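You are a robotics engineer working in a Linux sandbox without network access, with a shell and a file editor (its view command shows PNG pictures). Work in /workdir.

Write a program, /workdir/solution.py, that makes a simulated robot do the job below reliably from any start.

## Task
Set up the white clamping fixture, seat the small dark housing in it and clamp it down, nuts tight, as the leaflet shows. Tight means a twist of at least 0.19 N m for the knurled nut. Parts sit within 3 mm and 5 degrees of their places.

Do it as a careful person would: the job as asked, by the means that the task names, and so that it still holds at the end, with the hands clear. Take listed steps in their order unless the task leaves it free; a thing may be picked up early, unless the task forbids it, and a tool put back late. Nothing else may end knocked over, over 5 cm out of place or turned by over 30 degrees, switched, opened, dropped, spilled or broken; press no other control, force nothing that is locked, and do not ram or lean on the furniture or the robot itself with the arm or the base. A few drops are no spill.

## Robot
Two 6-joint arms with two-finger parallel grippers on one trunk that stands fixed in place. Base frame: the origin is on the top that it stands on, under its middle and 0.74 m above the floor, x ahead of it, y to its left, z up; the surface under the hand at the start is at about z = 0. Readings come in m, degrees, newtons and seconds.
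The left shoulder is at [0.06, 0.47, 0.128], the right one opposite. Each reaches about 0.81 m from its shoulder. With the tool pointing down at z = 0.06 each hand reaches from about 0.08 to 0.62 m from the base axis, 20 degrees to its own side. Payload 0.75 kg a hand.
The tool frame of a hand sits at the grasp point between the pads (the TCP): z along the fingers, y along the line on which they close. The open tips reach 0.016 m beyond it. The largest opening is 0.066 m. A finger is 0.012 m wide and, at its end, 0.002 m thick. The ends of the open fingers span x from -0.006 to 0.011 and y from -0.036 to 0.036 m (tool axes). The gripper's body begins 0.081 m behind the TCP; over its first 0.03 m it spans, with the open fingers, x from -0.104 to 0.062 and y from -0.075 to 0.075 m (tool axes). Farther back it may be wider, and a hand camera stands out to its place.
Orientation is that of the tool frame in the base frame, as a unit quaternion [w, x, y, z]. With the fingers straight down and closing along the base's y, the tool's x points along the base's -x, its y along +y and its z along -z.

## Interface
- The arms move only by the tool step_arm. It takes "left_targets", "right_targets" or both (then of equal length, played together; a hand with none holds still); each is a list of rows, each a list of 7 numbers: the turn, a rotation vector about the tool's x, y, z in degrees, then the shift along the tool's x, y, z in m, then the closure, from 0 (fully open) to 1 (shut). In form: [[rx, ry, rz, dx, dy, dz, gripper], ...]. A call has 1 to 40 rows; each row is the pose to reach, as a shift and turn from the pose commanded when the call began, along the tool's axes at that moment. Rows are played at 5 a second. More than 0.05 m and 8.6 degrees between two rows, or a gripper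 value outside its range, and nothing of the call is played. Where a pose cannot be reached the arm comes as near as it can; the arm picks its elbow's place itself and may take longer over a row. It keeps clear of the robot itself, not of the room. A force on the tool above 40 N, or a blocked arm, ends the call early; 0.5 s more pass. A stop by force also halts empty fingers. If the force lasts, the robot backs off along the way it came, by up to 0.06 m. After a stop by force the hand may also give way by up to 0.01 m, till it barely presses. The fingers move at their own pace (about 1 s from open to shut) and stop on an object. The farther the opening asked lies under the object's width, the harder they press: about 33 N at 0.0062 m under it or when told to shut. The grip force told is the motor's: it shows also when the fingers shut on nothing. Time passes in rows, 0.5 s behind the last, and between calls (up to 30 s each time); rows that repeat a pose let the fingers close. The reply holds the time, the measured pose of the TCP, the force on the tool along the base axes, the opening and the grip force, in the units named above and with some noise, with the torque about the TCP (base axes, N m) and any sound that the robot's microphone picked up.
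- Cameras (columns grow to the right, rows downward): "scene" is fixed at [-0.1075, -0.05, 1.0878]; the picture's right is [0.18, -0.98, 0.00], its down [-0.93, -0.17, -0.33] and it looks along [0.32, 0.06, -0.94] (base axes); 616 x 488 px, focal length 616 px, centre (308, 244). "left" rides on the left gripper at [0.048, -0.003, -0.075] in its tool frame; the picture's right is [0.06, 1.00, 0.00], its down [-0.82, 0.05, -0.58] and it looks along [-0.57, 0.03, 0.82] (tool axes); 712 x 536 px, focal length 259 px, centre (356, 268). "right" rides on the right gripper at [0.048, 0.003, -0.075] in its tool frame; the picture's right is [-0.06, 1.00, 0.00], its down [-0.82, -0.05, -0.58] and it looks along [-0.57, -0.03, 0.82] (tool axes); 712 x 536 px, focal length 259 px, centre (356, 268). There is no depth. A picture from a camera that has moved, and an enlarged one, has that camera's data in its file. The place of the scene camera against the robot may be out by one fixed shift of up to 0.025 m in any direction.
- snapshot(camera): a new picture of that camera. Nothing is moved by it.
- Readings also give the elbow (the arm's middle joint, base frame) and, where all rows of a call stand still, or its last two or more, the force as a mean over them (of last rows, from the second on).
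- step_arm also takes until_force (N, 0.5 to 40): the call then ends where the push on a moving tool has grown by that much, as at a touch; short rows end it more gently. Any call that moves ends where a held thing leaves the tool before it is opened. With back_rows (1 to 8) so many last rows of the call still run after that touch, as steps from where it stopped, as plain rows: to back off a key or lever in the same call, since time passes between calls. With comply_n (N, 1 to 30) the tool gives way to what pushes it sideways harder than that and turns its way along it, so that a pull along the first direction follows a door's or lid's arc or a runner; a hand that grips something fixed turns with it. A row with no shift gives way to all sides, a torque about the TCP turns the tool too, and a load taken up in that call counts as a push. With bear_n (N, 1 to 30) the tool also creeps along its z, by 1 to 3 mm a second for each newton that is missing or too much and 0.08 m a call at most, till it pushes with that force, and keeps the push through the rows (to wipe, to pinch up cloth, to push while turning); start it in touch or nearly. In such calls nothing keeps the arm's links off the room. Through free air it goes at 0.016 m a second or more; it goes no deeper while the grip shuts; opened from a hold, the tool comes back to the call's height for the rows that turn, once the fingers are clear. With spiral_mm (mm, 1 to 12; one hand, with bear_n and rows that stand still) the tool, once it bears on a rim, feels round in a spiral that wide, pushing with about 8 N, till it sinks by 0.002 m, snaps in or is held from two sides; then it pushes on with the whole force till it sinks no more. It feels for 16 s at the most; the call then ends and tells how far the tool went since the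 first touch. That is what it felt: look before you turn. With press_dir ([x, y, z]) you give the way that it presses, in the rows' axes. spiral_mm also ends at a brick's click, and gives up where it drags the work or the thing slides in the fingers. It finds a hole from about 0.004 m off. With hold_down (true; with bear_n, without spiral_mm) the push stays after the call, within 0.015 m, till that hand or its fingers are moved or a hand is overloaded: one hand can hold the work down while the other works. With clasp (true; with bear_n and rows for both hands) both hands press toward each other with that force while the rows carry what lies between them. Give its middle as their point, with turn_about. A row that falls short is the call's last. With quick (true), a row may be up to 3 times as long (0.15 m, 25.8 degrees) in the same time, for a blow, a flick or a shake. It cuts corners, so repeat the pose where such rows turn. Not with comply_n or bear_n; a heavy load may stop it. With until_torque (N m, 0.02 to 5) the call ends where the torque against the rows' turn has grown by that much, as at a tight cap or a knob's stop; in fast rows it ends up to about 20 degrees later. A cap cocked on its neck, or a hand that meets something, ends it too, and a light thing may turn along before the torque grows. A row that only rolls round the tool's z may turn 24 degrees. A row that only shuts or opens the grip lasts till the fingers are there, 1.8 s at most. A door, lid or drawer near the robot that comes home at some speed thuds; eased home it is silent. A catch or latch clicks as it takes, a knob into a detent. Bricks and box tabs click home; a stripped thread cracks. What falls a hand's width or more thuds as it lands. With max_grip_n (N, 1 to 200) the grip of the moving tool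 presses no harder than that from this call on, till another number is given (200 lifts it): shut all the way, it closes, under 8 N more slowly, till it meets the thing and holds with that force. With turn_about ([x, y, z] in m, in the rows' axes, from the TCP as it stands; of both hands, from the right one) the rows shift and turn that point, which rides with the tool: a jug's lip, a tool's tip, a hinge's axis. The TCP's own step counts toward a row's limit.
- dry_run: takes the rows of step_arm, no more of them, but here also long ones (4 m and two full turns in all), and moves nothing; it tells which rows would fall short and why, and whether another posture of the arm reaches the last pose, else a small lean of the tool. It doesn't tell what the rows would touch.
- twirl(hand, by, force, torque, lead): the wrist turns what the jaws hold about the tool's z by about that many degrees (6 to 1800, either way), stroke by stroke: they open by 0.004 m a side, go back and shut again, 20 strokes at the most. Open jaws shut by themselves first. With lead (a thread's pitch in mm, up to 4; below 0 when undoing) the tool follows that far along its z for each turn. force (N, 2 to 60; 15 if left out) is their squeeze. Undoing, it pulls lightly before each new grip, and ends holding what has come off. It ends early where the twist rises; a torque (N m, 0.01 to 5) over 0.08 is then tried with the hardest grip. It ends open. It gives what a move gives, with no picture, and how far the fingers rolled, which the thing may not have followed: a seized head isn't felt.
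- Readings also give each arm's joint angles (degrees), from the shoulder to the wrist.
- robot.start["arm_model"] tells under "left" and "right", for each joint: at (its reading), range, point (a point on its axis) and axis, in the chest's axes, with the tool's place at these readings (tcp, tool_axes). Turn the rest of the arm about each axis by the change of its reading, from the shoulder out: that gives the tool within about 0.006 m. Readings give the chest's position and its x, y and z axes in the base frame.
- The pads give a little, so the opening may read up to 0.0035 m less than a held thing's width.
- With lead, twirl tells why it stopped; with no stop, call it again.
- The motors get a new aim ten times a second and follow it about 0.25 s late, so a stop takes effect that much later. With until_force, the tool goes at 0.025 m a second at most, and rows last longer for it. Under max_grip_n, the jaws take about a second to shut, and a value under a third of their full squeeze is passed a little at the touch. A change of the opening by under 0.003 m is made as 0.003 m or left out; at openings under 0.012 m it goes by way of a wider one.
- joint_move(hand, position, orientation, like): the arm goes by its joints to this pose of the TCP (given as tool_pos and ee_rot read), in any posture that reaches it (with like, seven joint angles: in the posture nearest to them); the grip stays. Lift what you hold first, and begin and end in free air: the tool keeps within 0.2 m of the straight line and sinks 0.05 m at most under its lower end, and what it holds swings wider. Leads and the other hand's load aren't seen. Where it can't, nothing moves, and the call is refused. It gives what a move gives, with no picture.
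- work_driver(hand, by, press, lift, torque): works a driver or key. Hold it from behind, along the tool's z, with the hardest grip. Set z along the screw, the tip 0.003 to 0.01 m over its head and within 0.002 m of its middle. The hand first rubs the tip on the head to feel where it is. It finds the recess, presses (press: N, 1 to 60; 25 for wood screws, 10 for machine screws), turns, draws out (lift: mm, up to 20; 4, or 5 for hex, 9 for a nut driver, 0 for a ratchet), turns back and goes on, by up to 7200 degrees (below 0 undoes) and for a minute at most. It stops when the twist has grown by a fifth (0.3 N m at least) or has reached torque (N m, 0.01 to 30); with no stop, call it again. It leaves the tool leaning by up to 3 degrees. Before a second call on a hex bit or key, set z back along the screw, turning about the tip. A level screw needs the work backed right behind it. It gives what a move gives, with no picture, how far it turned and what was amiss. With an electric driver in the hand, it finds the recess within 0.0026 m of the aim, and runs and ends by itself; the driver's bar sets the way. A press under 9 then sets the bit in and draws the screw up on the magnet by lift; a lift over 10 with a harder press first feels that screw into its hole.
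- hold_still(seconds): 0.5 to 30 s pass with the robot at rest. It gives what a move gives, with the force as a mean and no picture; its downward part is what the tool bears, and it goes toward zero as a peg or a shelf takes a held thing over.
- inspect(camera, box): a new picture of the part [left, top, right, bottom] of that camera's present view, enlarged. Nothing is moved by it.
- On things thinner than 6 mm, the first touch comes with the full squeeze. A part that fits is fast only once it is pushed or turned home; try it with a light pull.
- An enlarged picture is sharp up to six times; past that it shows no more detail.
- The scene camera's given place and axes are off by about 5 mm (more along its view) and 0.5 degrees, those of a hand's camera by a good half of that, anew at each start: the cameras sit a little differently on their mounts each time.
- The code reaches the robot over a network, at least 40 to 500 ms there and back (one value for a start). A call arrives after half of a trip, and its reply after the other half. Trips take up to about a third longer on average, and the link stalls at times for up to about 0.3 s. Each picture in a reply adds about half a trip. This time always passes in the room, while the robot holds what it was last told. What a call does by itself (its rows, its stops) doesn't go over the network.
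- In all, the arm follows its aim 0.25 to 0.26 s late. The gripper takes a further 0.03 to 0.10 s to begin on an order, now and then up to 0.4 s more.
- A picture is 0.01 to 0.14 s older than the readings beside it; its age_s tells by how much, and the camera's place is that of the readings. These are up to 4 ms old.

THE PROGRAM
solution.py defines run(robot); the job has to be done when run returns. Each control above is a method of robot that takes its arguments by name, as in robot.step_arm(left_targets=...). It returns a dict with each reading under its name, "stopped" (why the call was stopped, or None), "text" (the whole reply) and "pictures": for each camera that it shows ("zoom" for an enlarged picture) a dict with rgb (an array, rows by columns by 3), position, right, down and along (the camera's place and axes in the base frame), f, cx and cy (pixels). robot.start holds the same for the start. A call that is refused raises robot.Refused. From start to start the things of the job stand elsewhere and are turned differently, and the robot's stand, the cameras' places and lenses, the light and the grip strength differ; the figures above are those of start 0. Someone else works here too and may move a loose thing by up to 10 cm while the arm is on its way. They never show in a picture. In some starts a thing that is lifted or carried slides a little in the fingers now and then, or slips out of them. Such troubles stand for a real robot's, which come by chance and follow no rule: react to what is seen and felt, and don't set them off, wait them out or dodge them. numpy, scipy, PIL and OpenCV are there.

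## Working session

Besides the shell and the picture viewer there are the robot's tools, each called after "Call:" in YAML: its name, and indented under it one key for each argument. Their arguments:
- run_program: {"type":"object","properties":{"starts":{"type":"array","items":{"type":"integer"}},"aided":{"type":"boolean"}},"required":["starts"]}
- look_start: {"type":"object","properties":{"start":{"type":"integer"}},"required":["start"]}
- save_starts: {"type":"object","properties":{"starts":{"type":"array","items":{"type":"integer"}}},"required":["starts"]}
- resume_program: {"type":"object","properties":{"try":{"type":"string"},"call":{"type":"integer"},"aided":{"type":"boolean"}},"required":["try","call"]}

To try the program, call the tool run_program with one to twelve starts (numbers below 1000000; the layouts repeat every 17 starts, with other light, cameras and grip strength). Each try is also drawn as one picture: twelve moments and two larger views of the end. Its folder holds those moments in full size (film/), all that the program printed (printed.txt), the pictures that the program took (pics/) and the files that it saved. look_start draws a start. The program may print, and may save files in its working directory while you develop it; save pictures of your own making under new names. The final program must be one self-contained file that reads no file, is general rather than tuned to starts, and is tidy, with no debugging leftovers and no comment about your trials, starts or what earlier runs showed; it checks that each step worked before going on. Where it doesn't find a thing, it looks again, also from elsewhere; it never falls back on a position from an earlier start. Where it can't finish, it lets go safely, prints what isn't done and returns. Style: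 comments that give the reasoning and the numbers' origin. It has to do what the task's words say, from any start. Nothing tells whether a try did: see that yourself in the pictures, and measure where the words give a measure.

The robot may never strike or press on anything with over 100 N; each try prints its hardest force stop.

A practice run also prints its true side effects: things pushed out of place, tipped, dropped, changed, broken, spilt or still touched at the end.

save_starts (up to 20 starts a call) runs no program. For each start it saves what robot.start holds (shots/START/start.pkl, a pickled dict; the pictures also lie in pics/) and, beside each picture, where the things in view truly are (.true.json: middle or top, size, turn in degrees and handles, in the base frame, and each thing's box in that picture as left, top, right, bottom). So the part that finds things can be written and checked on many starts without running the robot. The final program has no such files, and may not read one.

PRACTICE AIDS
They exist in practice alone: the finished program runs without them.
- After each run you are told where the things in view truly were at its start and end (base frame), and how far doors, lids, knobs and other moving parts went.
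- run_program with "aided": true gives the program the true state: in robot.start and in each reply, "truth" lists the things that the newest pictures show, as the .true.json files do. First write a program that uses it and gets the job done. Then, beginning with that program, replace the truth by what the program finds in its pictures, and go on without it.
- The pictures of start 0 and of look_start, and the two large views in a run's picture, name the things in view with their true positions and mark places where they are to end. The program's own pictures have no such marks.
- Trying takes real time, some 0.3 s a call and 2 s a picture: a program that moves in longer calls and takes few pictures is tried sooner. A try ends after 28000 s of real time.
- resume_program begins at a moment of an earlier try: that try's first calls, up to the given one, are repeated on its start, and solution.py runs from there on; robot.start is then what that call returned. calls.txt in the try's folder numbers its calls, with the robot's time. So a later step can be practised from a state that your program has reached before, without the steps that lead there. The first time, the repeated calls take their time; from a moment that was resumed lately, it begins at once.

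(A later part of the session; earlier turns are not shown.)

View /workdir/tmp/a.png

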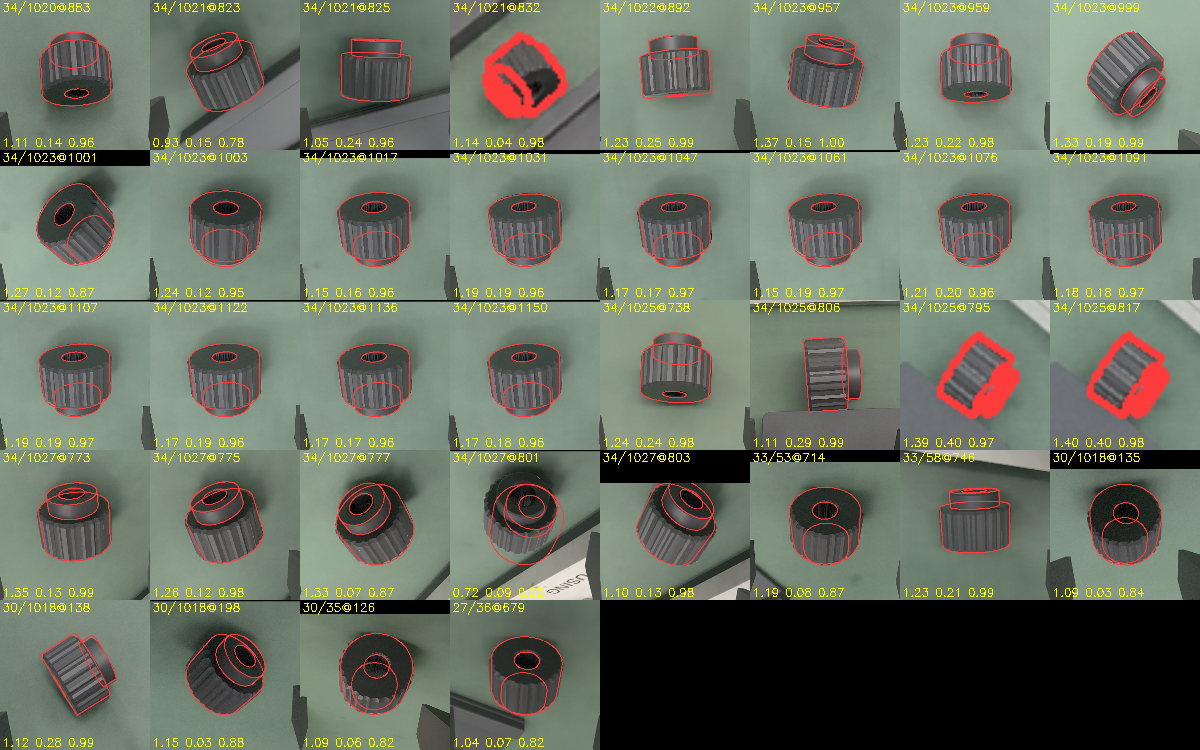

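```bash
cd /workdir; ls; wc -l src/*.py; ls dev | head -120; cat dev/build.sh; cat dev/x23.py
```

```text
dev
old
pics
runs
shots
solution.py
src
start0
tmp
   161 src/a_geometry.py
   225 src/b_fit.py
   202 src/c_things.py
   309 src/d_arm.py
   103 src/e_room.py
   275 src/f_see.py
   174 src/g_bench.py
   209 src/h_plan.py
   520 src/i_job.py
  2178 total
base0.py
build.sh
bundle.py
cal1.py
cal2.py
closeups.py
dry1.py
e1.py
e2.py
e3.py
e4.py
e40.py
e41.py
e5.py
e6.py
e70.py
e71.py
e72.py
e73.py
e74.py
e75.py
e80.py
e81.py
e82.py
e_tmp.py
ed.py
exp1.py
exp2.py
fing1.py
fing2.py
fing3.py
fing4.py
fit0.py
fixfit.py
geofit.py
geofit2.py
given.py
hand1.py
harness.py
kerr.py
kfit.py
kin0.py
lag.py
lag2.py
lib.py
meas1.py
meas2.py
meas3.py
meas4.py
meas5.py
p1.py
p2.py
pics.py
ramp.py
servo.py
show.py
stage1.py
t1.py
t10.py
t11.py
t12.py
t13.py
t14.py
t15.py
t16.py
t17.py
t18.py
t19.py
t2.py
t20.py
t21.py
t22.py
t23.py
t24.py
t25.py
t26.py
t27.py
t28.py
t29.py
t3.py
t30.py
t31.py
t32.py
t33.py
t34.py
t4.py
t40.py
t41.py
t42.py
t43.py
t44.py
t45.py
t5.py
t50.py
t51.py
t52.py
t53.py
t54.py
t55.py
t56.py
t57.py
t58.py
t6.py
t60.py
t61.py
t62.py
t63.py
t64.py
t65.py
t66.py
t67.py
t68.py
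t69.py
t7.py
t70.py
t71.py
t72.py
t73.py
t74.py
t75.py
#!/bin/bash
cd /workdir; cat src/*.py dev/harness.py "$@" > solution.py; python -c "import ast;ast.parse(open('solution.py').read())"


# practice only: opens the hand at random points of a carry, to exercise the recovery
_play=Arm.play
DROP={'rows':None,'rng':None,'done':set()}
def _dropping(self,aims,gap=None,**o):
    if self.part is None or DROP['rows'] is None or gap is not None: return _play(self,aims,gap,**o)
    if len(aims)-2<=DROP['rows']:
        DROP['rows']-=len(aims)-2; return _play(self,aims,gap,**o)
    k=DROP['rows']; DROP['rows']=None; now=(1-self.closure)*self.OPENING; g0=self.gap
    _play(self,aims[:k+2],[now]*k+[min(g0+.006,.066)]*2); _play(self,[self.aim],0)
    print('DROP',self.part.kind.name,np.round(place(self.tool()),3)); self.lose_aim()
    return 'the held thing left the tool'
Arm.play=_dropping
_pick,_feed,_fill=Job.pick,Job.feed_in,Job.fill
def _pick2(self,arm,part,onward):
    _pick(self,arm,part,onward)
    key=len(self.steps); r=DROP['rng']
    if key not in DROP['done']:
        DROP['done'].add(key)
        p={CUP:.8,PAD:.7,HOUSING:0,SADDLE:.5,PACKING:.35,BAR:.35,WASHER:.3,NUT:.5}[part.kind]
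        if r.random()<p: DROP['rows']=int(r.integers(0,9) if r.random()<.7 else r.integers(9,22))
def _feed2(self,*a): DROP['rows']=None; return _feed(self,*a)
Job.pick,Job.feed_in=_pick2,_feed2
Job.screw_on=lambda self,seat:self.fill(seat)
_persist=Job.persist
Job.persist=lambda self,step,*a,tries=4:_persist(self,step,*a,tries=tries)
def _run(robot):
    DROP['rng']=np.random.default_rng(int(abs(robot.start['left_tool_pos'][0]*1e4)+abs(robot.start['right_tool_pos'][1]*1e5)))
    job=Job(robot); job.steps=job.steps[:-2]
    try: job.work()
    except Trouble as t:
        print('FAILED',t); job.bench.overview()
```

```bash
cd /workdir; cat src/c_things.py; cat src/f_see.py
```

```text
# ---------------------------------------------------------------- the things of the job
# All sizes are in mm and were measured in enlarged pictures of the parts. A part's frame sits in the
# middle of its underside, with x along its length; the fixture's sits on the bench between the studs.

STUDS = [(x, y) for y in (78, -78) for x in (29, -29)]
STUD_TOP, PLATE_TOP, BLOCK_TOP = 173, 20, 89
CUP_HOLE = (-8, -8.3)
NOSE = (5.5, -8.2)
TIP = np.array([3.5, 0, 16]) * MM  # midway between the fingertips, in the tool's frame


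def bolt_heads():
    return [(lathe([(3.5, PLATE_TOP), (3.5, PLATE_TOP + 3)], bolt, 12), Shape.DARK) for bolt in itertools.product((-58, 58), (-212, 114))]


def fixture_shape():
    solids = [(slab(70, 175, 8, (0, PLATE_TOP - 0.6), (0, -49)), Shape.UNSEEN)]
    solids += bolt_heads()
    solids += [(box((-40, 40), (y - 9, y + 9), (PLATE_TOP, BLOCK_TOP)), Shape.ANY) for y in (-78, 78)]
    for stud in STUDS:
        solids += [(lathe([(3.8, BLOCK_TOP), (3.8, 155.5)], stud, 16), Shape.ANY),
                   (lathe([(4, 155), (4, 170.5), (3, STUD_TOP)], stud, 16), Shape.ANY)]
    return Shape(solids, [(rounded_box(70, 175, 8, PLATE_TOP, (0, -49)), Z, Shape.BRIGHT),
                          (ring(10.1, PLATE_TOP - 0.6, CUP_HOLE), Z, Shape.DARK),
                          (ring(20.8, PLATE_TOP - 0.6, (-5.3, -168.6)), Z, Shape.DARK)])


def strap_shape(thickness, colour, *extra):
    """A 78 x 14 mm strap with two stud holes; seen from either face."""
    holes = [(ring(4.9, z, (x, 0)), side, Shape.ANY) for x in (-29, 29) for z, side in ((thickness, Z), (0, -Z))]
    return Shape([(slab(38.75, 6.75, 2, (0, thickness)), Shape.COLOUR), *extra], holes, colour)


def saddle_shape():
    horn = np.array([(x, y, z) for x, z in ((0, 6), (18, 24), (21, 24), (21, 6)) for y in (-7, 7)], float)
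    return strap_shape(6, 'blue', (horn, Shape.COLOUR), (horn * (-1, 1, 1), Shape.COLOUR))


FLANGE = np.array([(-21.5, 50.8), (-5.5, 50.8), (1.5, 49.2), (36.5, 32.6), (40.3, 29), (45.2, 18.5), (46.3, 13),
                   (46.3, -14), (44.8, -19.5), (40, -29.5), (36.8, -32.3), (2, -50), (-3, -51), (-21, -51),
                   (-25.5, -49.7), (-44.2, -30.5), (-49.3, -18.5), (-50.7, -12), (-50.7, 11), (-49.2, 17.5),
                   (-42.8, 32), (-39.8, 36), (-26.5, 49)])
OPENING = np.array([(-18, 43), (-6, 43), (-1.5, 41.8), (31.5, 26.3), (34.3, 23.5), (37.3, 16.8), (38.2, 12),
                    (38.2, -12.5), (37.2, -17), (34.6, -23), (32, -25.5), (0, -42), (-4, -43.1), (-18.5, -43.1),
                    (-22, -42), (-37, -26), (-41.6, -17), (-42.8, -11), (-42.8, 11), (-41.8, 15.5), (-36.5, 27),
                    (-34, 30.3), (-22, 41.8)])


def housing_shape():
    """Black on the whole, so only the bright machined flange and its two lugs count as edges."""
    long_lug = np.array([(-50.7, -7.5), (-60, -7.3), (-70, -3.3), (-72.2, 0), (-70, 3.2), (-60, 7.1), (-50.7, 7.4)])
    short_lug = np.array([(46.3, 7.5), (55.7, 7.4), (61.6, 5.3), (63.6, 0), (61.6, -5.1), (55.7, -7.1), (46.3, -7.4)])
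    outline = np.vstack([FLANGE[:7], short_lug, FLANGE[7:18], long_lug, FLANGE[18:]])
    bowl = np.vstack([at_level(FLANGE, 119.6), at_level(0.95 * FLANGE, 85), ring(24, 45, NOSE, 12)])
    tubes = lathe([(19, -84), (19, 84)], n=12)[:, [2, 1, 0]] + (0, 0, 100)
    solids = [bowl, tubes, lathe([(20, 0), (22, 45)], NOSE, 12)]
    return Shape([(solid, Shape.UNSEEN) for solid in solids],
                 [(at_level(outline, 120), Z, Shape.BRIGHT), (at_level(OPENING, 120), Z, Shape.DARK)])


def finger_shape(gap):
    """Both fingers in the tool frame: a wedge that thins to the tip, and the bow at its root."""
    wedge = np.array([(8.5, 0, 16), (-1.5, 0, 16), (8.5, 1.5, 16), (-1.5, 1.5, 16),
                      (21.7, 4.3, -41), (22.5, 17.6, -40), (-18.9, 2.5, -58), (-18.9, 22, -58)])
    bow = np.array([(x, y, z) for x, z in ((22, -41), (27.5, -46), (28.5, -53), (26, -80), (-20, -80), (-20, -56))
                    for y in (2.5, 28)])
    return Shape([((solid + (0, gap / MM / 2, 0)) * (1, side, 1), contrast)
                  for solid, contrast in ((wedge, Shape.DARK), (bow, Shape.UNSEEN)) for side in (1, -1)])


LOW = 0.045  # the housing's bowl spreads out above this height; all other parts are lower


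class Kind:
    """A kind of part.

    width: across the grip. tips: height of the fingertips over its underside. symmetry: how many turns about
    its upright axis look alike. sure: the share of its outline that a picture has to confirm.
    """

    def __init__(self, name, count, shape, width, tips, symmetry, sure):
        self.name, self.count, self.shape, self.sure = name, count, shape, sure
        self.width, self.tips = width * MM, tips * MM
        self.gap = min(self.width + (22 if symmetry == 1 else 14) * MM, 0.066)  # of the fingers on their way down
        self.size = 2 * length(shape.corners[:, :2]).max()
        self.foot = length(shape.corners[shape.corners[:, 2] <= LOW, :2]).max()
        self.height = shape.corners[:, 2].max()
        self.round = symmetry > 2
        self.turns = pose(rot(Z, np.arange(symmetry) * 2 * np.pi / symmetry))


ROUND = 24  # a round part is tried in steps of 15 degrees
CUP = Kind('locating cup', 1, Shape([(lathe([(26.8, 10), (26.8, 28.6)]), Shape.UNSEEN), (lathe([(9.8, 0), (9.8, 10)]), Shape.UNSEEN)],
                                    [(ring(26.6, 29), Z, Shape.ANY), (ring(22.2, 29), Z, Shape.ANY)]), 54, 16, ROUND, 0.6)
PAD = Kind('nose pad', 1, Shape([(lathe([(19.5, 0), (19.5, 3)]), Shape.COLOUR)], [(ring(5.7, 3), Z, Shape.ANY)], 'red'), 39, 0, ROUND, 0.4)
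PACKING = Kind('packing piece', 2, strap_shape(6, 'amber'), 14, 0, 2, 0.45)
SADDLE = Kind('vee saddle', 2, saddle_shape(), 14, 0, 2, 0.45)
HOUSING = Kind('housing', 1, housing_shape(), 8, 104, 1, 0.6)
BAR = Kind('clamp bar', 2, strap_shape(12, 'amber'), 14, 4.5, 2, 0.45)
WASHER = Kind('thick washer', 4, Shape([(lathe([(11, 0), (11, 4.5), (10.5, 5)]), Shape.UNSEEN)],
                                       [(ring(10.6, 5), Z, Shape.ANY), (ring(4.7, 4.9), Z, Shape.ANY)]), 22, 0, ROUND, 0.8)
NUT = Kind('knurled nut', 4, Shape([(lathe([(12.4, 5), (12.4, 18.3), (11.9, 19)]), Shape.ANY), (lathe([(9, 0), (9, 5)]), Shape.UNSEEN)],
                                   [(ring(11.8, 19), Z, Shape.ANY), (ring(4.6, 18.8), Z, Shape.ANY)]), 25.5, 3, ROUND, 0.62)
KINDS = CUP, PAD, PACKING, SADDLE, HOUSING, BAR, WASHER, NUT
STRAPS, AMBER = (PACKING, SADDLE, BAR), (PACKING, BAR)


def laid(corners, radius):
    """A round piece, laid on its side along x."""
    return corners[:, ::-1] + (0, 0, radius)


# A part that has toppled is gripped like a kind of its own: a nut by its knurl, a saddle across its horns. For one on
# its side, that kind's x points to the part's top, and its z goes through the part's axis at the height given.
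KNURL = Shape([(laid(lathe([(12.5, -7), (12.5, 7)]), 12.5), Shape.ANY)])
LYING_NUT = Kind('nut on its side', 0, Shape(
    [(laid(lathe(profile), 12.5), Shape.ANY) for profile in ([(12.5, -7), (12.5, 7)], [(8.8, -12), (8.8, -7)])],
    [(laid(ring(4.4, end), 12.5), np.sign(end) * X, Shape.DARK) for end in (7, -12)] + [(laid(ring(8.7, -12.1), 12.5), -X, Shape.ANY)]),
    25.5, 6, 2, 0.77)
LYING_CUP = Kind('cup on its side', 0, Shape(
    [(laid(lathe(profile), 27), Shape.ANY) for profile in ([(26.8, -9), (26.8, 9.5)], [(9.8, -19), (9.8, -9)])],
    [(laid(ring(22.2, 10), 27), X, Shape.ANY)]), 54, 21, 2, 0.6)
LYING_SADDLE = Kind('saddle on its side', 0, Shape([(box((-15, 9), (-39, 39), (0, 14)), Shape.UNSEEN)]), 42, 2, 2, 1)
LYING = {NUT: (LYING_NUT, 12 * MM), CUP: (LYING_CUP, 19 * MM), SADDLE: (LYING_SADDLE, 15 * MM)}
INVERTED = {NUT: Kind('nut on its head', 0, Shape([(lathe([(12.4, 0.7), (12.4, 13.5)]), Shape.ANY), (lathe([(8.9, 14), (8.9, 18.8)]), Shape.UNSEEN)],
                                                  [(ring(8.8, 19), Z, Shape.ANY), (ring(4.6, 18.8), Z, Shape.ANY)]), 25.5, 3, ROUND, 0.62),
            CUP: Kind('cup on its head', 0, Shape([(lathe([(26.8, 0), (26.8, 18.6)]), Shape.UNSEEN)],
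                                                  [(ring(26.6, 19), Z, Shape.ANY), (ring(9.6, 29), Z, Shape.ANY)]), 54, 5, ROUND, 0.6)}

FIXTURE, BOLTS = fixture_shape(), Shape(bolt_heads())
# What is fixed round the fixture, in its frame: the pad's rack with its pedestal, the packing pieces' rack, the
# walls behind and to the left, and the next station with its own parts and leaflet.
NEXT_STATION = -330
BENCH_EDGE = -45  # in the base frame; the mat ends just behind the robot's pole
STATION = Shape([(solid, Shape.UNSEEN) for solid in (
    box((45, 115), (157, 289), (0, 12)), lathe([(15, 0), (15, 22)], (80, 257), 12), box((-45, 0), (172, 262), (0, 8)),
    box((365, 500), (-1200, 1100), (0, 900)), box((-700, 500), (995, 1100), (0, 900)),
    box((-48, 72), (-390, -335), (0, 65)), box((-150, 60), (-1200, -420), (0, 60)), box((60, 160), (-1200, -435), (0, 130)),
    np.array([(x, y, z) for x, z in ((140, 0), (290, 270), (365, 0)) for y in (-1200, -455)], float))])
# The leaflet is an A3 board that leans back by 30 degrees on a stand; its frame sits in the middle of its foot.
LEAFLET = Shape([(np.array([(x + back, y, z) for x, z in ((0, 5), (150, 265)) for back in (0, 2) for y in (-212, 212)], float),
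                  Shape.BRIGHT), (np.array([(x, y, z) for x, z in ((4, 0), (154, 260), (200, 0)) for y in (-205, 205)], float),
                                  Shape.UNSEEN)])
# The robot's own pole, which leans back, and the feet of its arms, in the base frame.
STAND = Shape([(solid, Shape.UNSEEN) for solid in (
    lathe([(44, 0), (44, 12), (28, 40)], n=12), np.vstack([ring(20, 0, n=12), ring(20, 600, (-180, 0), 12)]),
    *[lathe(profile, (60, y), 12) for y in (-470, 470) for profile in ([(108, 0), (108, 15)], [(72, 0), (72, 150)])])])


class Part:
    """One part and where it is. held: its pose in the tool's frame while it is carried."""

    def __init__(self, kind, T, score=1.0):
        self.kind, self.T, self.score = kind, T, score
        self.held = None
        self.doubts = 0  # how often a close look has found nothing here
        self.handed_over_by = None  # the arm that has put it down for the other one
        self.failed_grips = []  # the tool's axes
        self.bears = False  # of a nut: it has come down on its washer
        self.tight_at = None  # of a nut: the wrist's spin at which it was last found tight

    @property
    def middle(self):
        return apply(self.T, self.kind.height / 2 * Z)

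    def stance(self):
        """The kind as which it is to be gripped, and that kind's pose."""
        if self.kind not in LYING or tilt(self.T) < 60 * DEG:
            return self.kind, self.T
        if self.kind in INVERTED and tilt(self.T) > 135 * DEG:
            return INVERTED[self.kind], pose(p=apply(self.T, self.kind.height * Z))
        kind, height = LYING[self.kind]
        return kind, pose(rot(Z, np.arctan2(self.T[1, 2], self.T[0, 2])), apply(self.T, height * Z) - kind.height / 2 * Z)


class Seat:
    """Where a part belongs, in the fixture's frame.

    Heights are those of the part's underside: at the hover it is free of everything, at the entry it meets
    what guides it, a lead lower it is surely in, and at the release the fingers let go.
    """

    def __init__(self, kind, centre, z, entry, hover=None, lead=4.5, release=None, yaw=0):
        self.kind, self.T = kind, pose(rot(Z, yaw * DEG), np.r_[centre, z] * MM)
        self.entry, self.inside = (entry - z) * MM, (entry - lead - z) * MM
        self.hover = self.entry + 14 * MM if hover is None else (hover - z) * MM
        self.release = 0.5 * MM if release is None else (release - z) * MM


THREAD_START, THREAD_LEAD = 168.3 * MM, 1.25 * MM  # a nut slides this far down its M8 stud without being turned

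# In the leaflet's order. The fingers don't fit into the cup, so the pad is let go in its mouth; over a packing
# piece the hand's body would come down on the studs, so it slides the last 4 mm by itself.
SEATS = [Seat(CUP, CUP_HOLE, 11, PLATE_TOP), Seat(PAD, CUP_HOLE, 24.5, 40, lead=-3.5, release=40),
         *[Seat(PACKING, (0, y), BLOCK_TOP, STUD_TOP, release=BLOCK_TOP + 4) for y in (78, -78)],
         *[Seat(SADDLE, (0, y), 95, STUD_TOP, release=97) for y in (78, -78)],
         Seat(HOUSING, (0.2, -2.8), 27, 39, hover=105, yaw=-90),
         *[Seat(BAR, (0, y), 143.5, STUD_TOP, release=144.5) for y in (78, -78)],
         *[Seat(WASHER, stud, 155.5, STUD_TOP, release=159) for stud in STUDS],
         *[Seat(NUT, stud, 160.5, STUD_TOP, lead=1.7, release=165) for stud in STUDS]]


# ---------------------------------------------------------------- finding things in a picture

class TopView:
    """A picture redrawn as seen from straight above, true to scale for whatever lies at the given level."""
    BENCH = np.array([(-0.12, -0.62), (0.66, 0.62)])

    def __init__(self, view, level, cell):
        frame = view.on_level(box((0, view.size[0]), (0, view.size[1]), [0])[:, :2], level)[:, :2]
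        self.corner, far = np.clip([frame.min(0), frame.max(0)], *self.BENCH)
        self.level, self.cell = level, cell
        shape = np.maximum(2, (far - self.corner) // cell).astype(int)
        pixels, depth = view.project(self.point(np.indices(shape).reshape(2, -1).T))
        self.pixels = pixels.reshape(*shape, 2).astype(np.float32)
        grain = (depth / view.f).reshape(shape)  # the size of one of the picture's pixels, cell by cell
        self.seen = view.shows(pixels).reshape(shape) & (grain > 0.02 / view.f) & (grain < 1.6 * cell)
        self.blur = 0.4 * cell / np.median(grain[self.seen]) if self.seen.any() else 0

    def point(self, cells):
        return at_level(self.corner + np.atleast_2d(cells) * self.cell, self.level)

    def cells(self, points):
        return tuple(np.clip(np.rint((points[:, :2] - self.corner) / self.cell).astype(int), 0, np.array(self.seen.shape) - 1).T)

    def redraw(self, image):
        if self.blur > 0.6:
            image = cv2.GaussianBlur(image, (0, 0), self.blur)
        return cv2.remap(image, self.pixels, None, cv2.INTER_LINEAR, borderMode=cv2.BORDER_REPLICATE)

    def stencil(self, reach):
        """The x and y of a square of cells round a middle one."""
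        n = int(reach / self.cell) + 1
        return (np.indices((2 * n + 1,) * 2) - n) * self.cell

    def match(self, image, *terms):
        """For each cell, a sum of weighted means of the image round it; what isn't seen counts as zero."""
        kernel = sum(factor * weights / np.abs(weights).sum() for factor, weights in terms)
        return cv2.filter2D((image * self.seen).astype(np.float32), -1, kernel.astype(np.float32), borderType=cv2.BORDER_CONSTANT)

    def oblongs(self, image, half_x, half_y, border, yaws):
        """How much an oblong stands out from its border, cell by cell, and at which yaw it does most."""
        x, y = self.stencil(np.hypot(half_x, half_y) + border)
        scores = []
        for yaw in yaws:
            out = np.maximum(np.abs(x * np.cos(yaw) + y * np.sin(yaw)) - half_x, np.abs(y * np.cos(yaw) - x * np.sin(yaw)) - half_y)
            scores.append(self.match(image, (1, out < 0), (-0.7, (out > 0) & (out < border))))
        return np.max(scores, 0), yaws[np.argmax(scores, 0)]

    def circles(self, image, radii):
        """How well edges run along circles of these radii round each cell, be they bright on dark or dark on bright."""
        dx, dy = (cv2.Sobel(image, cv2.CV_32F, *order) / 8 for order in ((0, 1), (1, 0)))
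        xx, yy, xy = (dx * dx).sum(2), (dy * dy).sum(2), (dx * dy).sum(2)
        strength = xx + yy + 4.0 ** 2
        x, y = self.stencil(max(radii) + 2 * self.cell)
        twice = 2 * np.arctan2(y, x)
        bands = [np.exp(-((np.hypot(x, y) - radius) / (0.7 * self.cell)) ** 2) for radius in radii]
        return 2 / np.pi * np.min([self.match((xx - yy) / strength, (1, band * np.cos(twice)))
                                   + self.match(2 * xy / strength, (1, band * np.sin(twice))) for band in bands], 0)

    def peaks(self, score, least, spacing, count):
        """The cells with the highest scores, no two closer than the spacing."""
        score, found = score.astype(np.float32), []
        while len(found) < count and score.max() >= least:
            found.append(np.unravel_index(score.argmax(), score.shape))
            cv2.circle(score, tuple(map(int, found[-1][::-1])), int(spacing / self.cell), -1, -1)
        return found


MAT_CHROMA = -0.205  # log(red / green) and log(blue / green) of the mat in white light


def mat_chroma(picture):
    """The colour of the green mat as this camera shows it. A cast trades red for blue and leaves their sum."""
    view = View(picture, pose())
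    red, blue = view.chroma()
    green = (red + blue < -0.32) & (np.abs(red - blue) < 0.6) & (view.smooth[..., 1] > 40)
    return (np.median(red[green]), np.median(blue[green])) if green.any() else (MAT_CHROMA, MAT_CHROMA)


def find_fixture(view, expected=None):
    """The plate is a white oblong of known size; blocks, studs and holes confirm it and tell which way round it is."""
    top = TopView(view, PLATE_TOP * MM, 5 * MM)
    grey, mat = view.smooth.mean(2), view.colour('mat') > 0.5
    if not mat.any():
        return Fit(pose())
    white = np.clip(grey / np.median(grey[mat]) - 1, 0, 1)
    score, yaws = top.oblongs(top.redraw(white), 70 * MM, 175 * MM, 20 * MM, np.arange(0, 180, 6) * DEG)
    guesses = [pose(rot(Z, yaws[cell] + turn), top.point(cell)[0]) @ pose(p=np.array([0, 49 + along, -PLATE_TOP]) * MM)
               for cell in top.peaks(score, 0.1, 0.1, 6) for turn in (0, np.pi) for along in (-30, 0, 30)]
    if expected is not None:
        # An arm that is not yet calibrated points up to some 10 degrees off.
        guesses += [shifted(expected, shift) for shift in box((-0.03, 0, 0.03), (-0.03, 0, 0.03), [0])]
        guesses = [T for T in guesses if apart(T, expected) < 0.12 and abs(wrap(heading(T) - heading(expected))) < 20 * DEG]
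    fits = [fit_shape(FIXTURE, view, T, [3 * DEG, 3 * DEG, 6 * DEG, 0.03, 0.03, 0.02], (20, 14, 10, 7, 5, 3, 2)) for T in guesses]
    return max(fits, key=lambda fit: fit.support * min(fit.points, 250), default=Fit(pose()))


def find_leaflet(view, fixture):
    """The leaflet stands somewhere behind the fixture."""
    fits = [fit_shape(LEAFLET, view, fixture @ pose(p=shift * MM), [1e-3, 1e-3, 0.1, 0.03, 0.05, 1e-3], (24, 16, 12, 8, 5, 3))
            for shift in box((125, 165), range(0, 330, 30), [0])]
    return max(fits, key=lambda fit: fit.support * min(fit.points, 100))


def likely_places(view, kind, closely):
    """Where the picture may show the top of such a part if it stood on the mat: point, yaw and how well it matches."""
    colour = kind.shape.colour
    if colour and view.colour(colour).sum() < 20:
        return []
    if kind in STRAPS:
        top = TopView(view, 7 * MM, 2 * MM)
        score, yaws = top.oblongs(top.redraw(view.colour(colour)), 39 * MM, 6.5 * MM, 8 * MM, np.arange(0, 180, 6) * DEG)
        return [(top.point(cell)[0], yaws[cell], score[cell]) for cell in top.peaks(score, 0.25 if closely else 0.45, 0.04, 6)]
    if kind is HOUSING:
        # A bright flange round a dark hollow.
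        top = TopView(view, kind.height, 3 * MM)
        radius = np.hypot(*top.stencil(0.05))
        score = top.match(top.redraw(np.log(view.smooth.mean(2) + 20)), (1, (radius > 0.041) & (radius < 0.05)), (-1, radius < 0.037))
        whole = top.match(top.seen, (1, radius < 0.05)) > 0.9
        return [(top.point(cell)[0], 0, 1) for cell in top.peaks(score * whole, 0.5, 0.05, 2)]
    if kind is PAD:
        top = TopView(view, 12 * MM, 2 * MM)
        radius = np.hypot(*top.stencil(0.03))
        score = top.match(top.redraw(view.colour(colour)), (1, radius < 0.019), (-0.7, (radius > 0.023) & (radius < 0.03)))
        return [(top.point(cell)[0], 0, score[cell]) for cell in top.peaks(score, 0.4, 0.04, 2)]
    # Steel rings: round edges, with none of the bench's colours between them.
    top = TopView(view, kind.height, 1 * MM)
    radii = [length(line[0, :2]) for line, _, _ in kind.shape.rims if line[0, 2] < kind.height + MM]
    radius = np.hypot(*top.stencil(max(radii)))
    grey = 1 - np.max([view.colour(name) for name in View.COLOURS], 0)
    score = top.circles(top.redraw(view.smooth), radii) * top.match(top.redraw(grey), (1, (radius > 0.44 * max(radii)) & (radius < max(radii))))
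    return [(top.point(cell)[0], 0, score[cell]) for cell in top.peaks(score, 0.3, 0.015, kind.count + 4)]


def fit_part(view, kind, guesses, spread, expected=None):
    """The best of the fits that begin at these poses."""
    sizes = {HOUSING: (8, 5, 3, 2, 1.2, 0.8), NUT: (3, 2, 1.5, 1.2), INVERTED[NUT]: (3, 2, 1.5, 1.2),
             WASHER: (3, 2, 1.2, 0.8)}.get(kind, (3, 2, 1.2, 0.8, 0.6))
    return best_of(fit_shape(kind.shape, view, T, spread, view.pixels_for(sizes, apply(T, kind.height * Z)), expected) for T in guesses)


def fit_resting(view, kind, point, yaw, ground, closely):
    """Fits a part that is seen at this point and rests on the mat, a rack or the plate."""
    pixel = view.project(point)[0]
    middle = min(kind.height, 7 * MM) if kind in STRAPS else kind.height
    # Down the line of sight, till the part would meet what is under it.
    levels = np.arange(24, -1, -2) * MM
    floors = [ground.height(view.on_level(pixel, level + middle)[0]) for level in levels]
    floor = next((floor for floor, level in zip(floors, levels) if level - MM <= floor < 0.03), 0)
    if kind is HOUSING:
        floor = min(floor, 8 * MM)  # on the plate it stands in the waiting hole
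    T = pose(rot(Z, yaw), np.r_[view.on_level(pixel, floor + middle)[0, :2], floor])
    if kind is HOUSING:
        T = fit_part(view, kind, T @ pose(rot(Z, np.arange(0, 360, 20) * DEG)), [0.002, 0.002, 0.2, 0.006, 0.006, 0.004]).T
    slant = 0.01 if closely else 0.002
    fit = fit_part(view, kind, [T], [slant, slant, 0.2, 0.005, 0.005, 0.004 if kind is HOUSING else 0.0015])
    if kind in STRAPS and fit.support < (0.85 if closely else 0.5) or kind is PAD and closely and fit.support < 0.7:
        # It may lean on a rack, and a strap may lie on its side.
        rolled = pose(rot(Z, np.arange(0, 360, 45) * DEG) @ rot(X, 30 * DEG) if kind is PAD else
                      rot(Z, yaw) @ rot(X, np.array([0, 20, -20, 45, -45, 68, -68, 90, -90]) * DEG))
        middle = min(kind.height / 2, 6 * MM) * Z
        guesses = [shifted(R, view.on_level(pixel, level - (apply(R, kind.shape.corners - middle)[:, 2]).min())[0] - apply(R, middle))
                   for R in rolled for level in {0, floor / 2, floor, 3 * MM}]
        leaning = fit_part(view, kind, guesses, [0.15, 0.15, 0.15, 0.005, 0.005, 0.004])
        fit = leaning if leaning.support > fit.support + 0.05 else fit
    lowest = apply(fit.T, kind.shape.corners)[:, 2].min()
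    if lowest < 0:
        fit.T = shifted(fit.T, (view.eye - place(fit.T)) * lowest / (fit.T[2, 3] - view.eye[2]))
    return fit


def brassiness(view, T, kind):
    """Above zero if an amber strap is brass, below if it is a yellow bar.

    Where green lies between red and blue does not change with a whitish gloss: 0.43 of the way for brass, 0.24 for
    the paint. The shaded faces mirror the mat, so only the brighter half counts.
    """
    amber = (kind.shape.silhouette(view, T) > 0) & (view.colour('amber') > 0.5)
    if amber.sum() < 6:
        return 0
    amber &= view.smooth[..., 1] >= np.median(view.smooth[..., 1][amber])
    red, blue = (np.exp(chroma[amber] + MAT_CHROMA) for chroma in view.chroma())
    return np.median((red - 1) / (red - blue)) - 0.32


def mistaken(view, T, kind, lead=0):
    """Whether this is the other kind of amber strap. lead: by how much better this kind's outline fits."""
    return kind in AMBER and lead + 8 * brassiness(view, T, kind) * (1 if kind is PACKING else -1) < 0


def dark(view, T, kind):
    """A nut on its head has much the same rings as a washer; but it is blackened, and the washer as bright as the mat."""
    green, inside = view.smooth[..., 1], kind.shape.silhouette(view, T) * (1 - view.blind) > 0
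    return inside.any() and np.median(green[inside]) < 0.8 * np.average(green, weights=view.colour('mat') + 1e-9)


def ribbing(view, T):
    """From 0 to 1, how much of a lying nut's knurl shows ribs that run along its axis."""
    inside = np.nonzero(KNURL.silhouette(view, T) * (1 - view.blind))
    if len(inside[0]) < 10:
        return 0
    dx, dy = (cv2.Sobel(view.smooth[..., 1], cv2.CV_32F, *order)[inside] / 8 for order in ((1, 0), (0, 1)))
    along = unit(np.diff(view.project(apply(T, box((-7, 7), [0], [20]) * MM))[0], axis=0)[0])
    return np.mean(((dx * along[1] - dy * along[0]) ** 2 - (dx * along[0] + dy * along[1]) ** 2) / (dx ** 2 + dy ** 2 + 1))


def find_lying_nuts(view, ground, closely):
    """Nuts that lie on their sides: dark spots. The knurl has edges all over, so the silhouette has to tell their poses."""
    green, level = view.smooth[..., 1], LYING_NUT.height / 2
    grey = 1 - np.max([view.colour(name) for name in View.COLOURS], 0)
    top, parts = TopView(view, level, 2 * MM), []
    radius = np.hypot(*top.stencil(0.025))
    spots = top.redraw(grey * (green < 1.1 * np.average(green, weights=view.colour('mat') + 1e-9)))
    # A nut often rolls up against a rack. So what is dark and much wider than a nut counts neither for nor against it.
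    disc = (np.hypot(*top.stencil(0.017)) < 0.017).astype(np.uint8)
    wide = cv2.dilate(cv2.erode(((spots > 0.3) | ~top.seen).astype(np.uint8), disc) * top.seen, disc)
    score = top.match(spots * (1 - wide), (1, radius < 0.009), (-1, (radius > 0.019) & (radius < 0.025)))
    for cell in top.peaks(score, 0.76 - 0.2 * closely, 0.02, 6):
        pixel = view.project(top.point(cell))[0]
        floor = PLATE_TOP * MM * (0.015 < ground.height(view.on_level(pixel, level + PLATE_TOP * MM)[0]) < LOW)
        point, reach = view.on_level(pixel, level + floor)[0], np.zeros_like(view.blind)
        cv2.circle(reach, tuple(map(int, pixel[0])), int(view.pixels_for([22], point)[0]), 1, -1)
        near = np.nonzero(reach)
        pixels = np.c_[near[1], near[0]]
        known = (1 - view.blind[near]) * (1 - wide[top.cells(view.on_level(pixels, level))])
        # Its sides mirror the mat's colour, but are half as bright; its shadow is three quarters as bright.
        shade = green[near] / np.percentile(green[near], 75)
        seen, fits = np.maximum(np.clip((0.68 - shade) / 0.1, 0, 1), grey[near] * (shade < 0.9)) * known, []
        for T in pose(rot(Z, np.arange(0, 360, 10) * DEG), point - level * Z):
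            for _ in range(4):
                drawn = LYING_NUT.shape.silhouette(view, T)[near]
                fit = Fit(T, np.minimum(seen, drawn).sum() / max(np.maximum(seen, drawn * known).sum(), 0.8 * drawn.sum(), 1))
                middles = view.on_level([np.average(pixels, 0, weights + 1e-9) for weights in (seen, drawn * known)], level + floor)
                T = shifted(T, middles[0] - middles[1])
            fits.append(fit)
        if best_of(fits).support > LYING_NUT.sure - 0.17 * closely:
            # Its shadow can pass for the collar, so the ribs and the edges have a say in which way it lies.
            fits = [Fit(fit.T, fit.support + ribbing(view, fit.T)) for fit in fits]
            fits = [best_of(fits[k:k + 3]) for k in range(0, len(fits), 3)]
            edges = [fit_shape(LYING_NUT.shape, view, fit.T, [0.01, 0.01, 0.1, 0.002, 0.002, 0.001], view.pixels_for((3, 2, 1.2, 0.8), point)) for fit in fits]
            most = max(fit.points for fit in edges) + 1
            fit = best_of(Fit(edge.T, fit.support + (edge.support - 0.3) * edge.points / most) for fit, edge in zip(fits, edges))
            note('found', kind='lying nut', T=fit.T, support=fit.support - ribbing(view, fit.T), ribs=ribbing(view, fit.T), match=score[cell], closely=closely)  # DEV
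            # Any sure find of an upright part in the same place scores higher. Its x is put along the fingers' line.
            parts.append(Part(NUT, fit.T @ pose(np.c_[Y, Z, X], (-LYING[NUT][1], 0, level)), 0.1 * fit.support))
    return parts


def find_parts(view, kind, ground, upset, closely=False):
    """All parts of a kind that the picture shows, the surest first.

    ground: the relief of what they may lie on. upset: they may have toppled. closely: one is expected right here.
    """
    parts = find_lying_nuts(view, ground, closely) if kind is NUT and upset else []
    if kind in INVERTED and upset:
        parts += [Part(kind, part.T @ pose(rot(X, np.pi), kind.height * Z), 0.9 * part.score)
                  for part in find_parts(view, INVERTED[kind], ground, False, closely)]
    lenience = 0.2 * (closely and kind in (CUP, HOUSING, WASHER, NUT) and not parts)
    for point, yaw, match in likely_places(view, kind, closely):
        fit = fit_resting(view, kind, point, yaw, ground, closely)
        score = fit.support
        if kind.shape.colour and not closely:
            score = (match + fit.support) / 2  # from afar the colour tells as much as the outline
        if kind in AMBER:
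            lead = fit.support - fit_resting(view, BAR if kind is PACKING else PACKING, point, yaw, ground, closely).support
            note('amber', kind=kind.name, T=fit.T, lead=lead, red=brassiness(view, fit.T, kind), closely=closely, support=fit.support)  # DEV
            if mistaken(view, fit.T, kind, lead * (2 if closely else 0.5)):
                continue
        if kind is INVERTED[NUT] and not dark(view, fit.T, kind):
            continue
        note('found', kind=kind.name, T=fit.T, support=fit.support, match=match, closely=closely)  # DEV
        if score >= kind.sure - lenience and fit.points >= 16:
            parts.append(Part(kind, fit.T, score * match))
    return sorted(parts, key=lambda part: -part.score)
```

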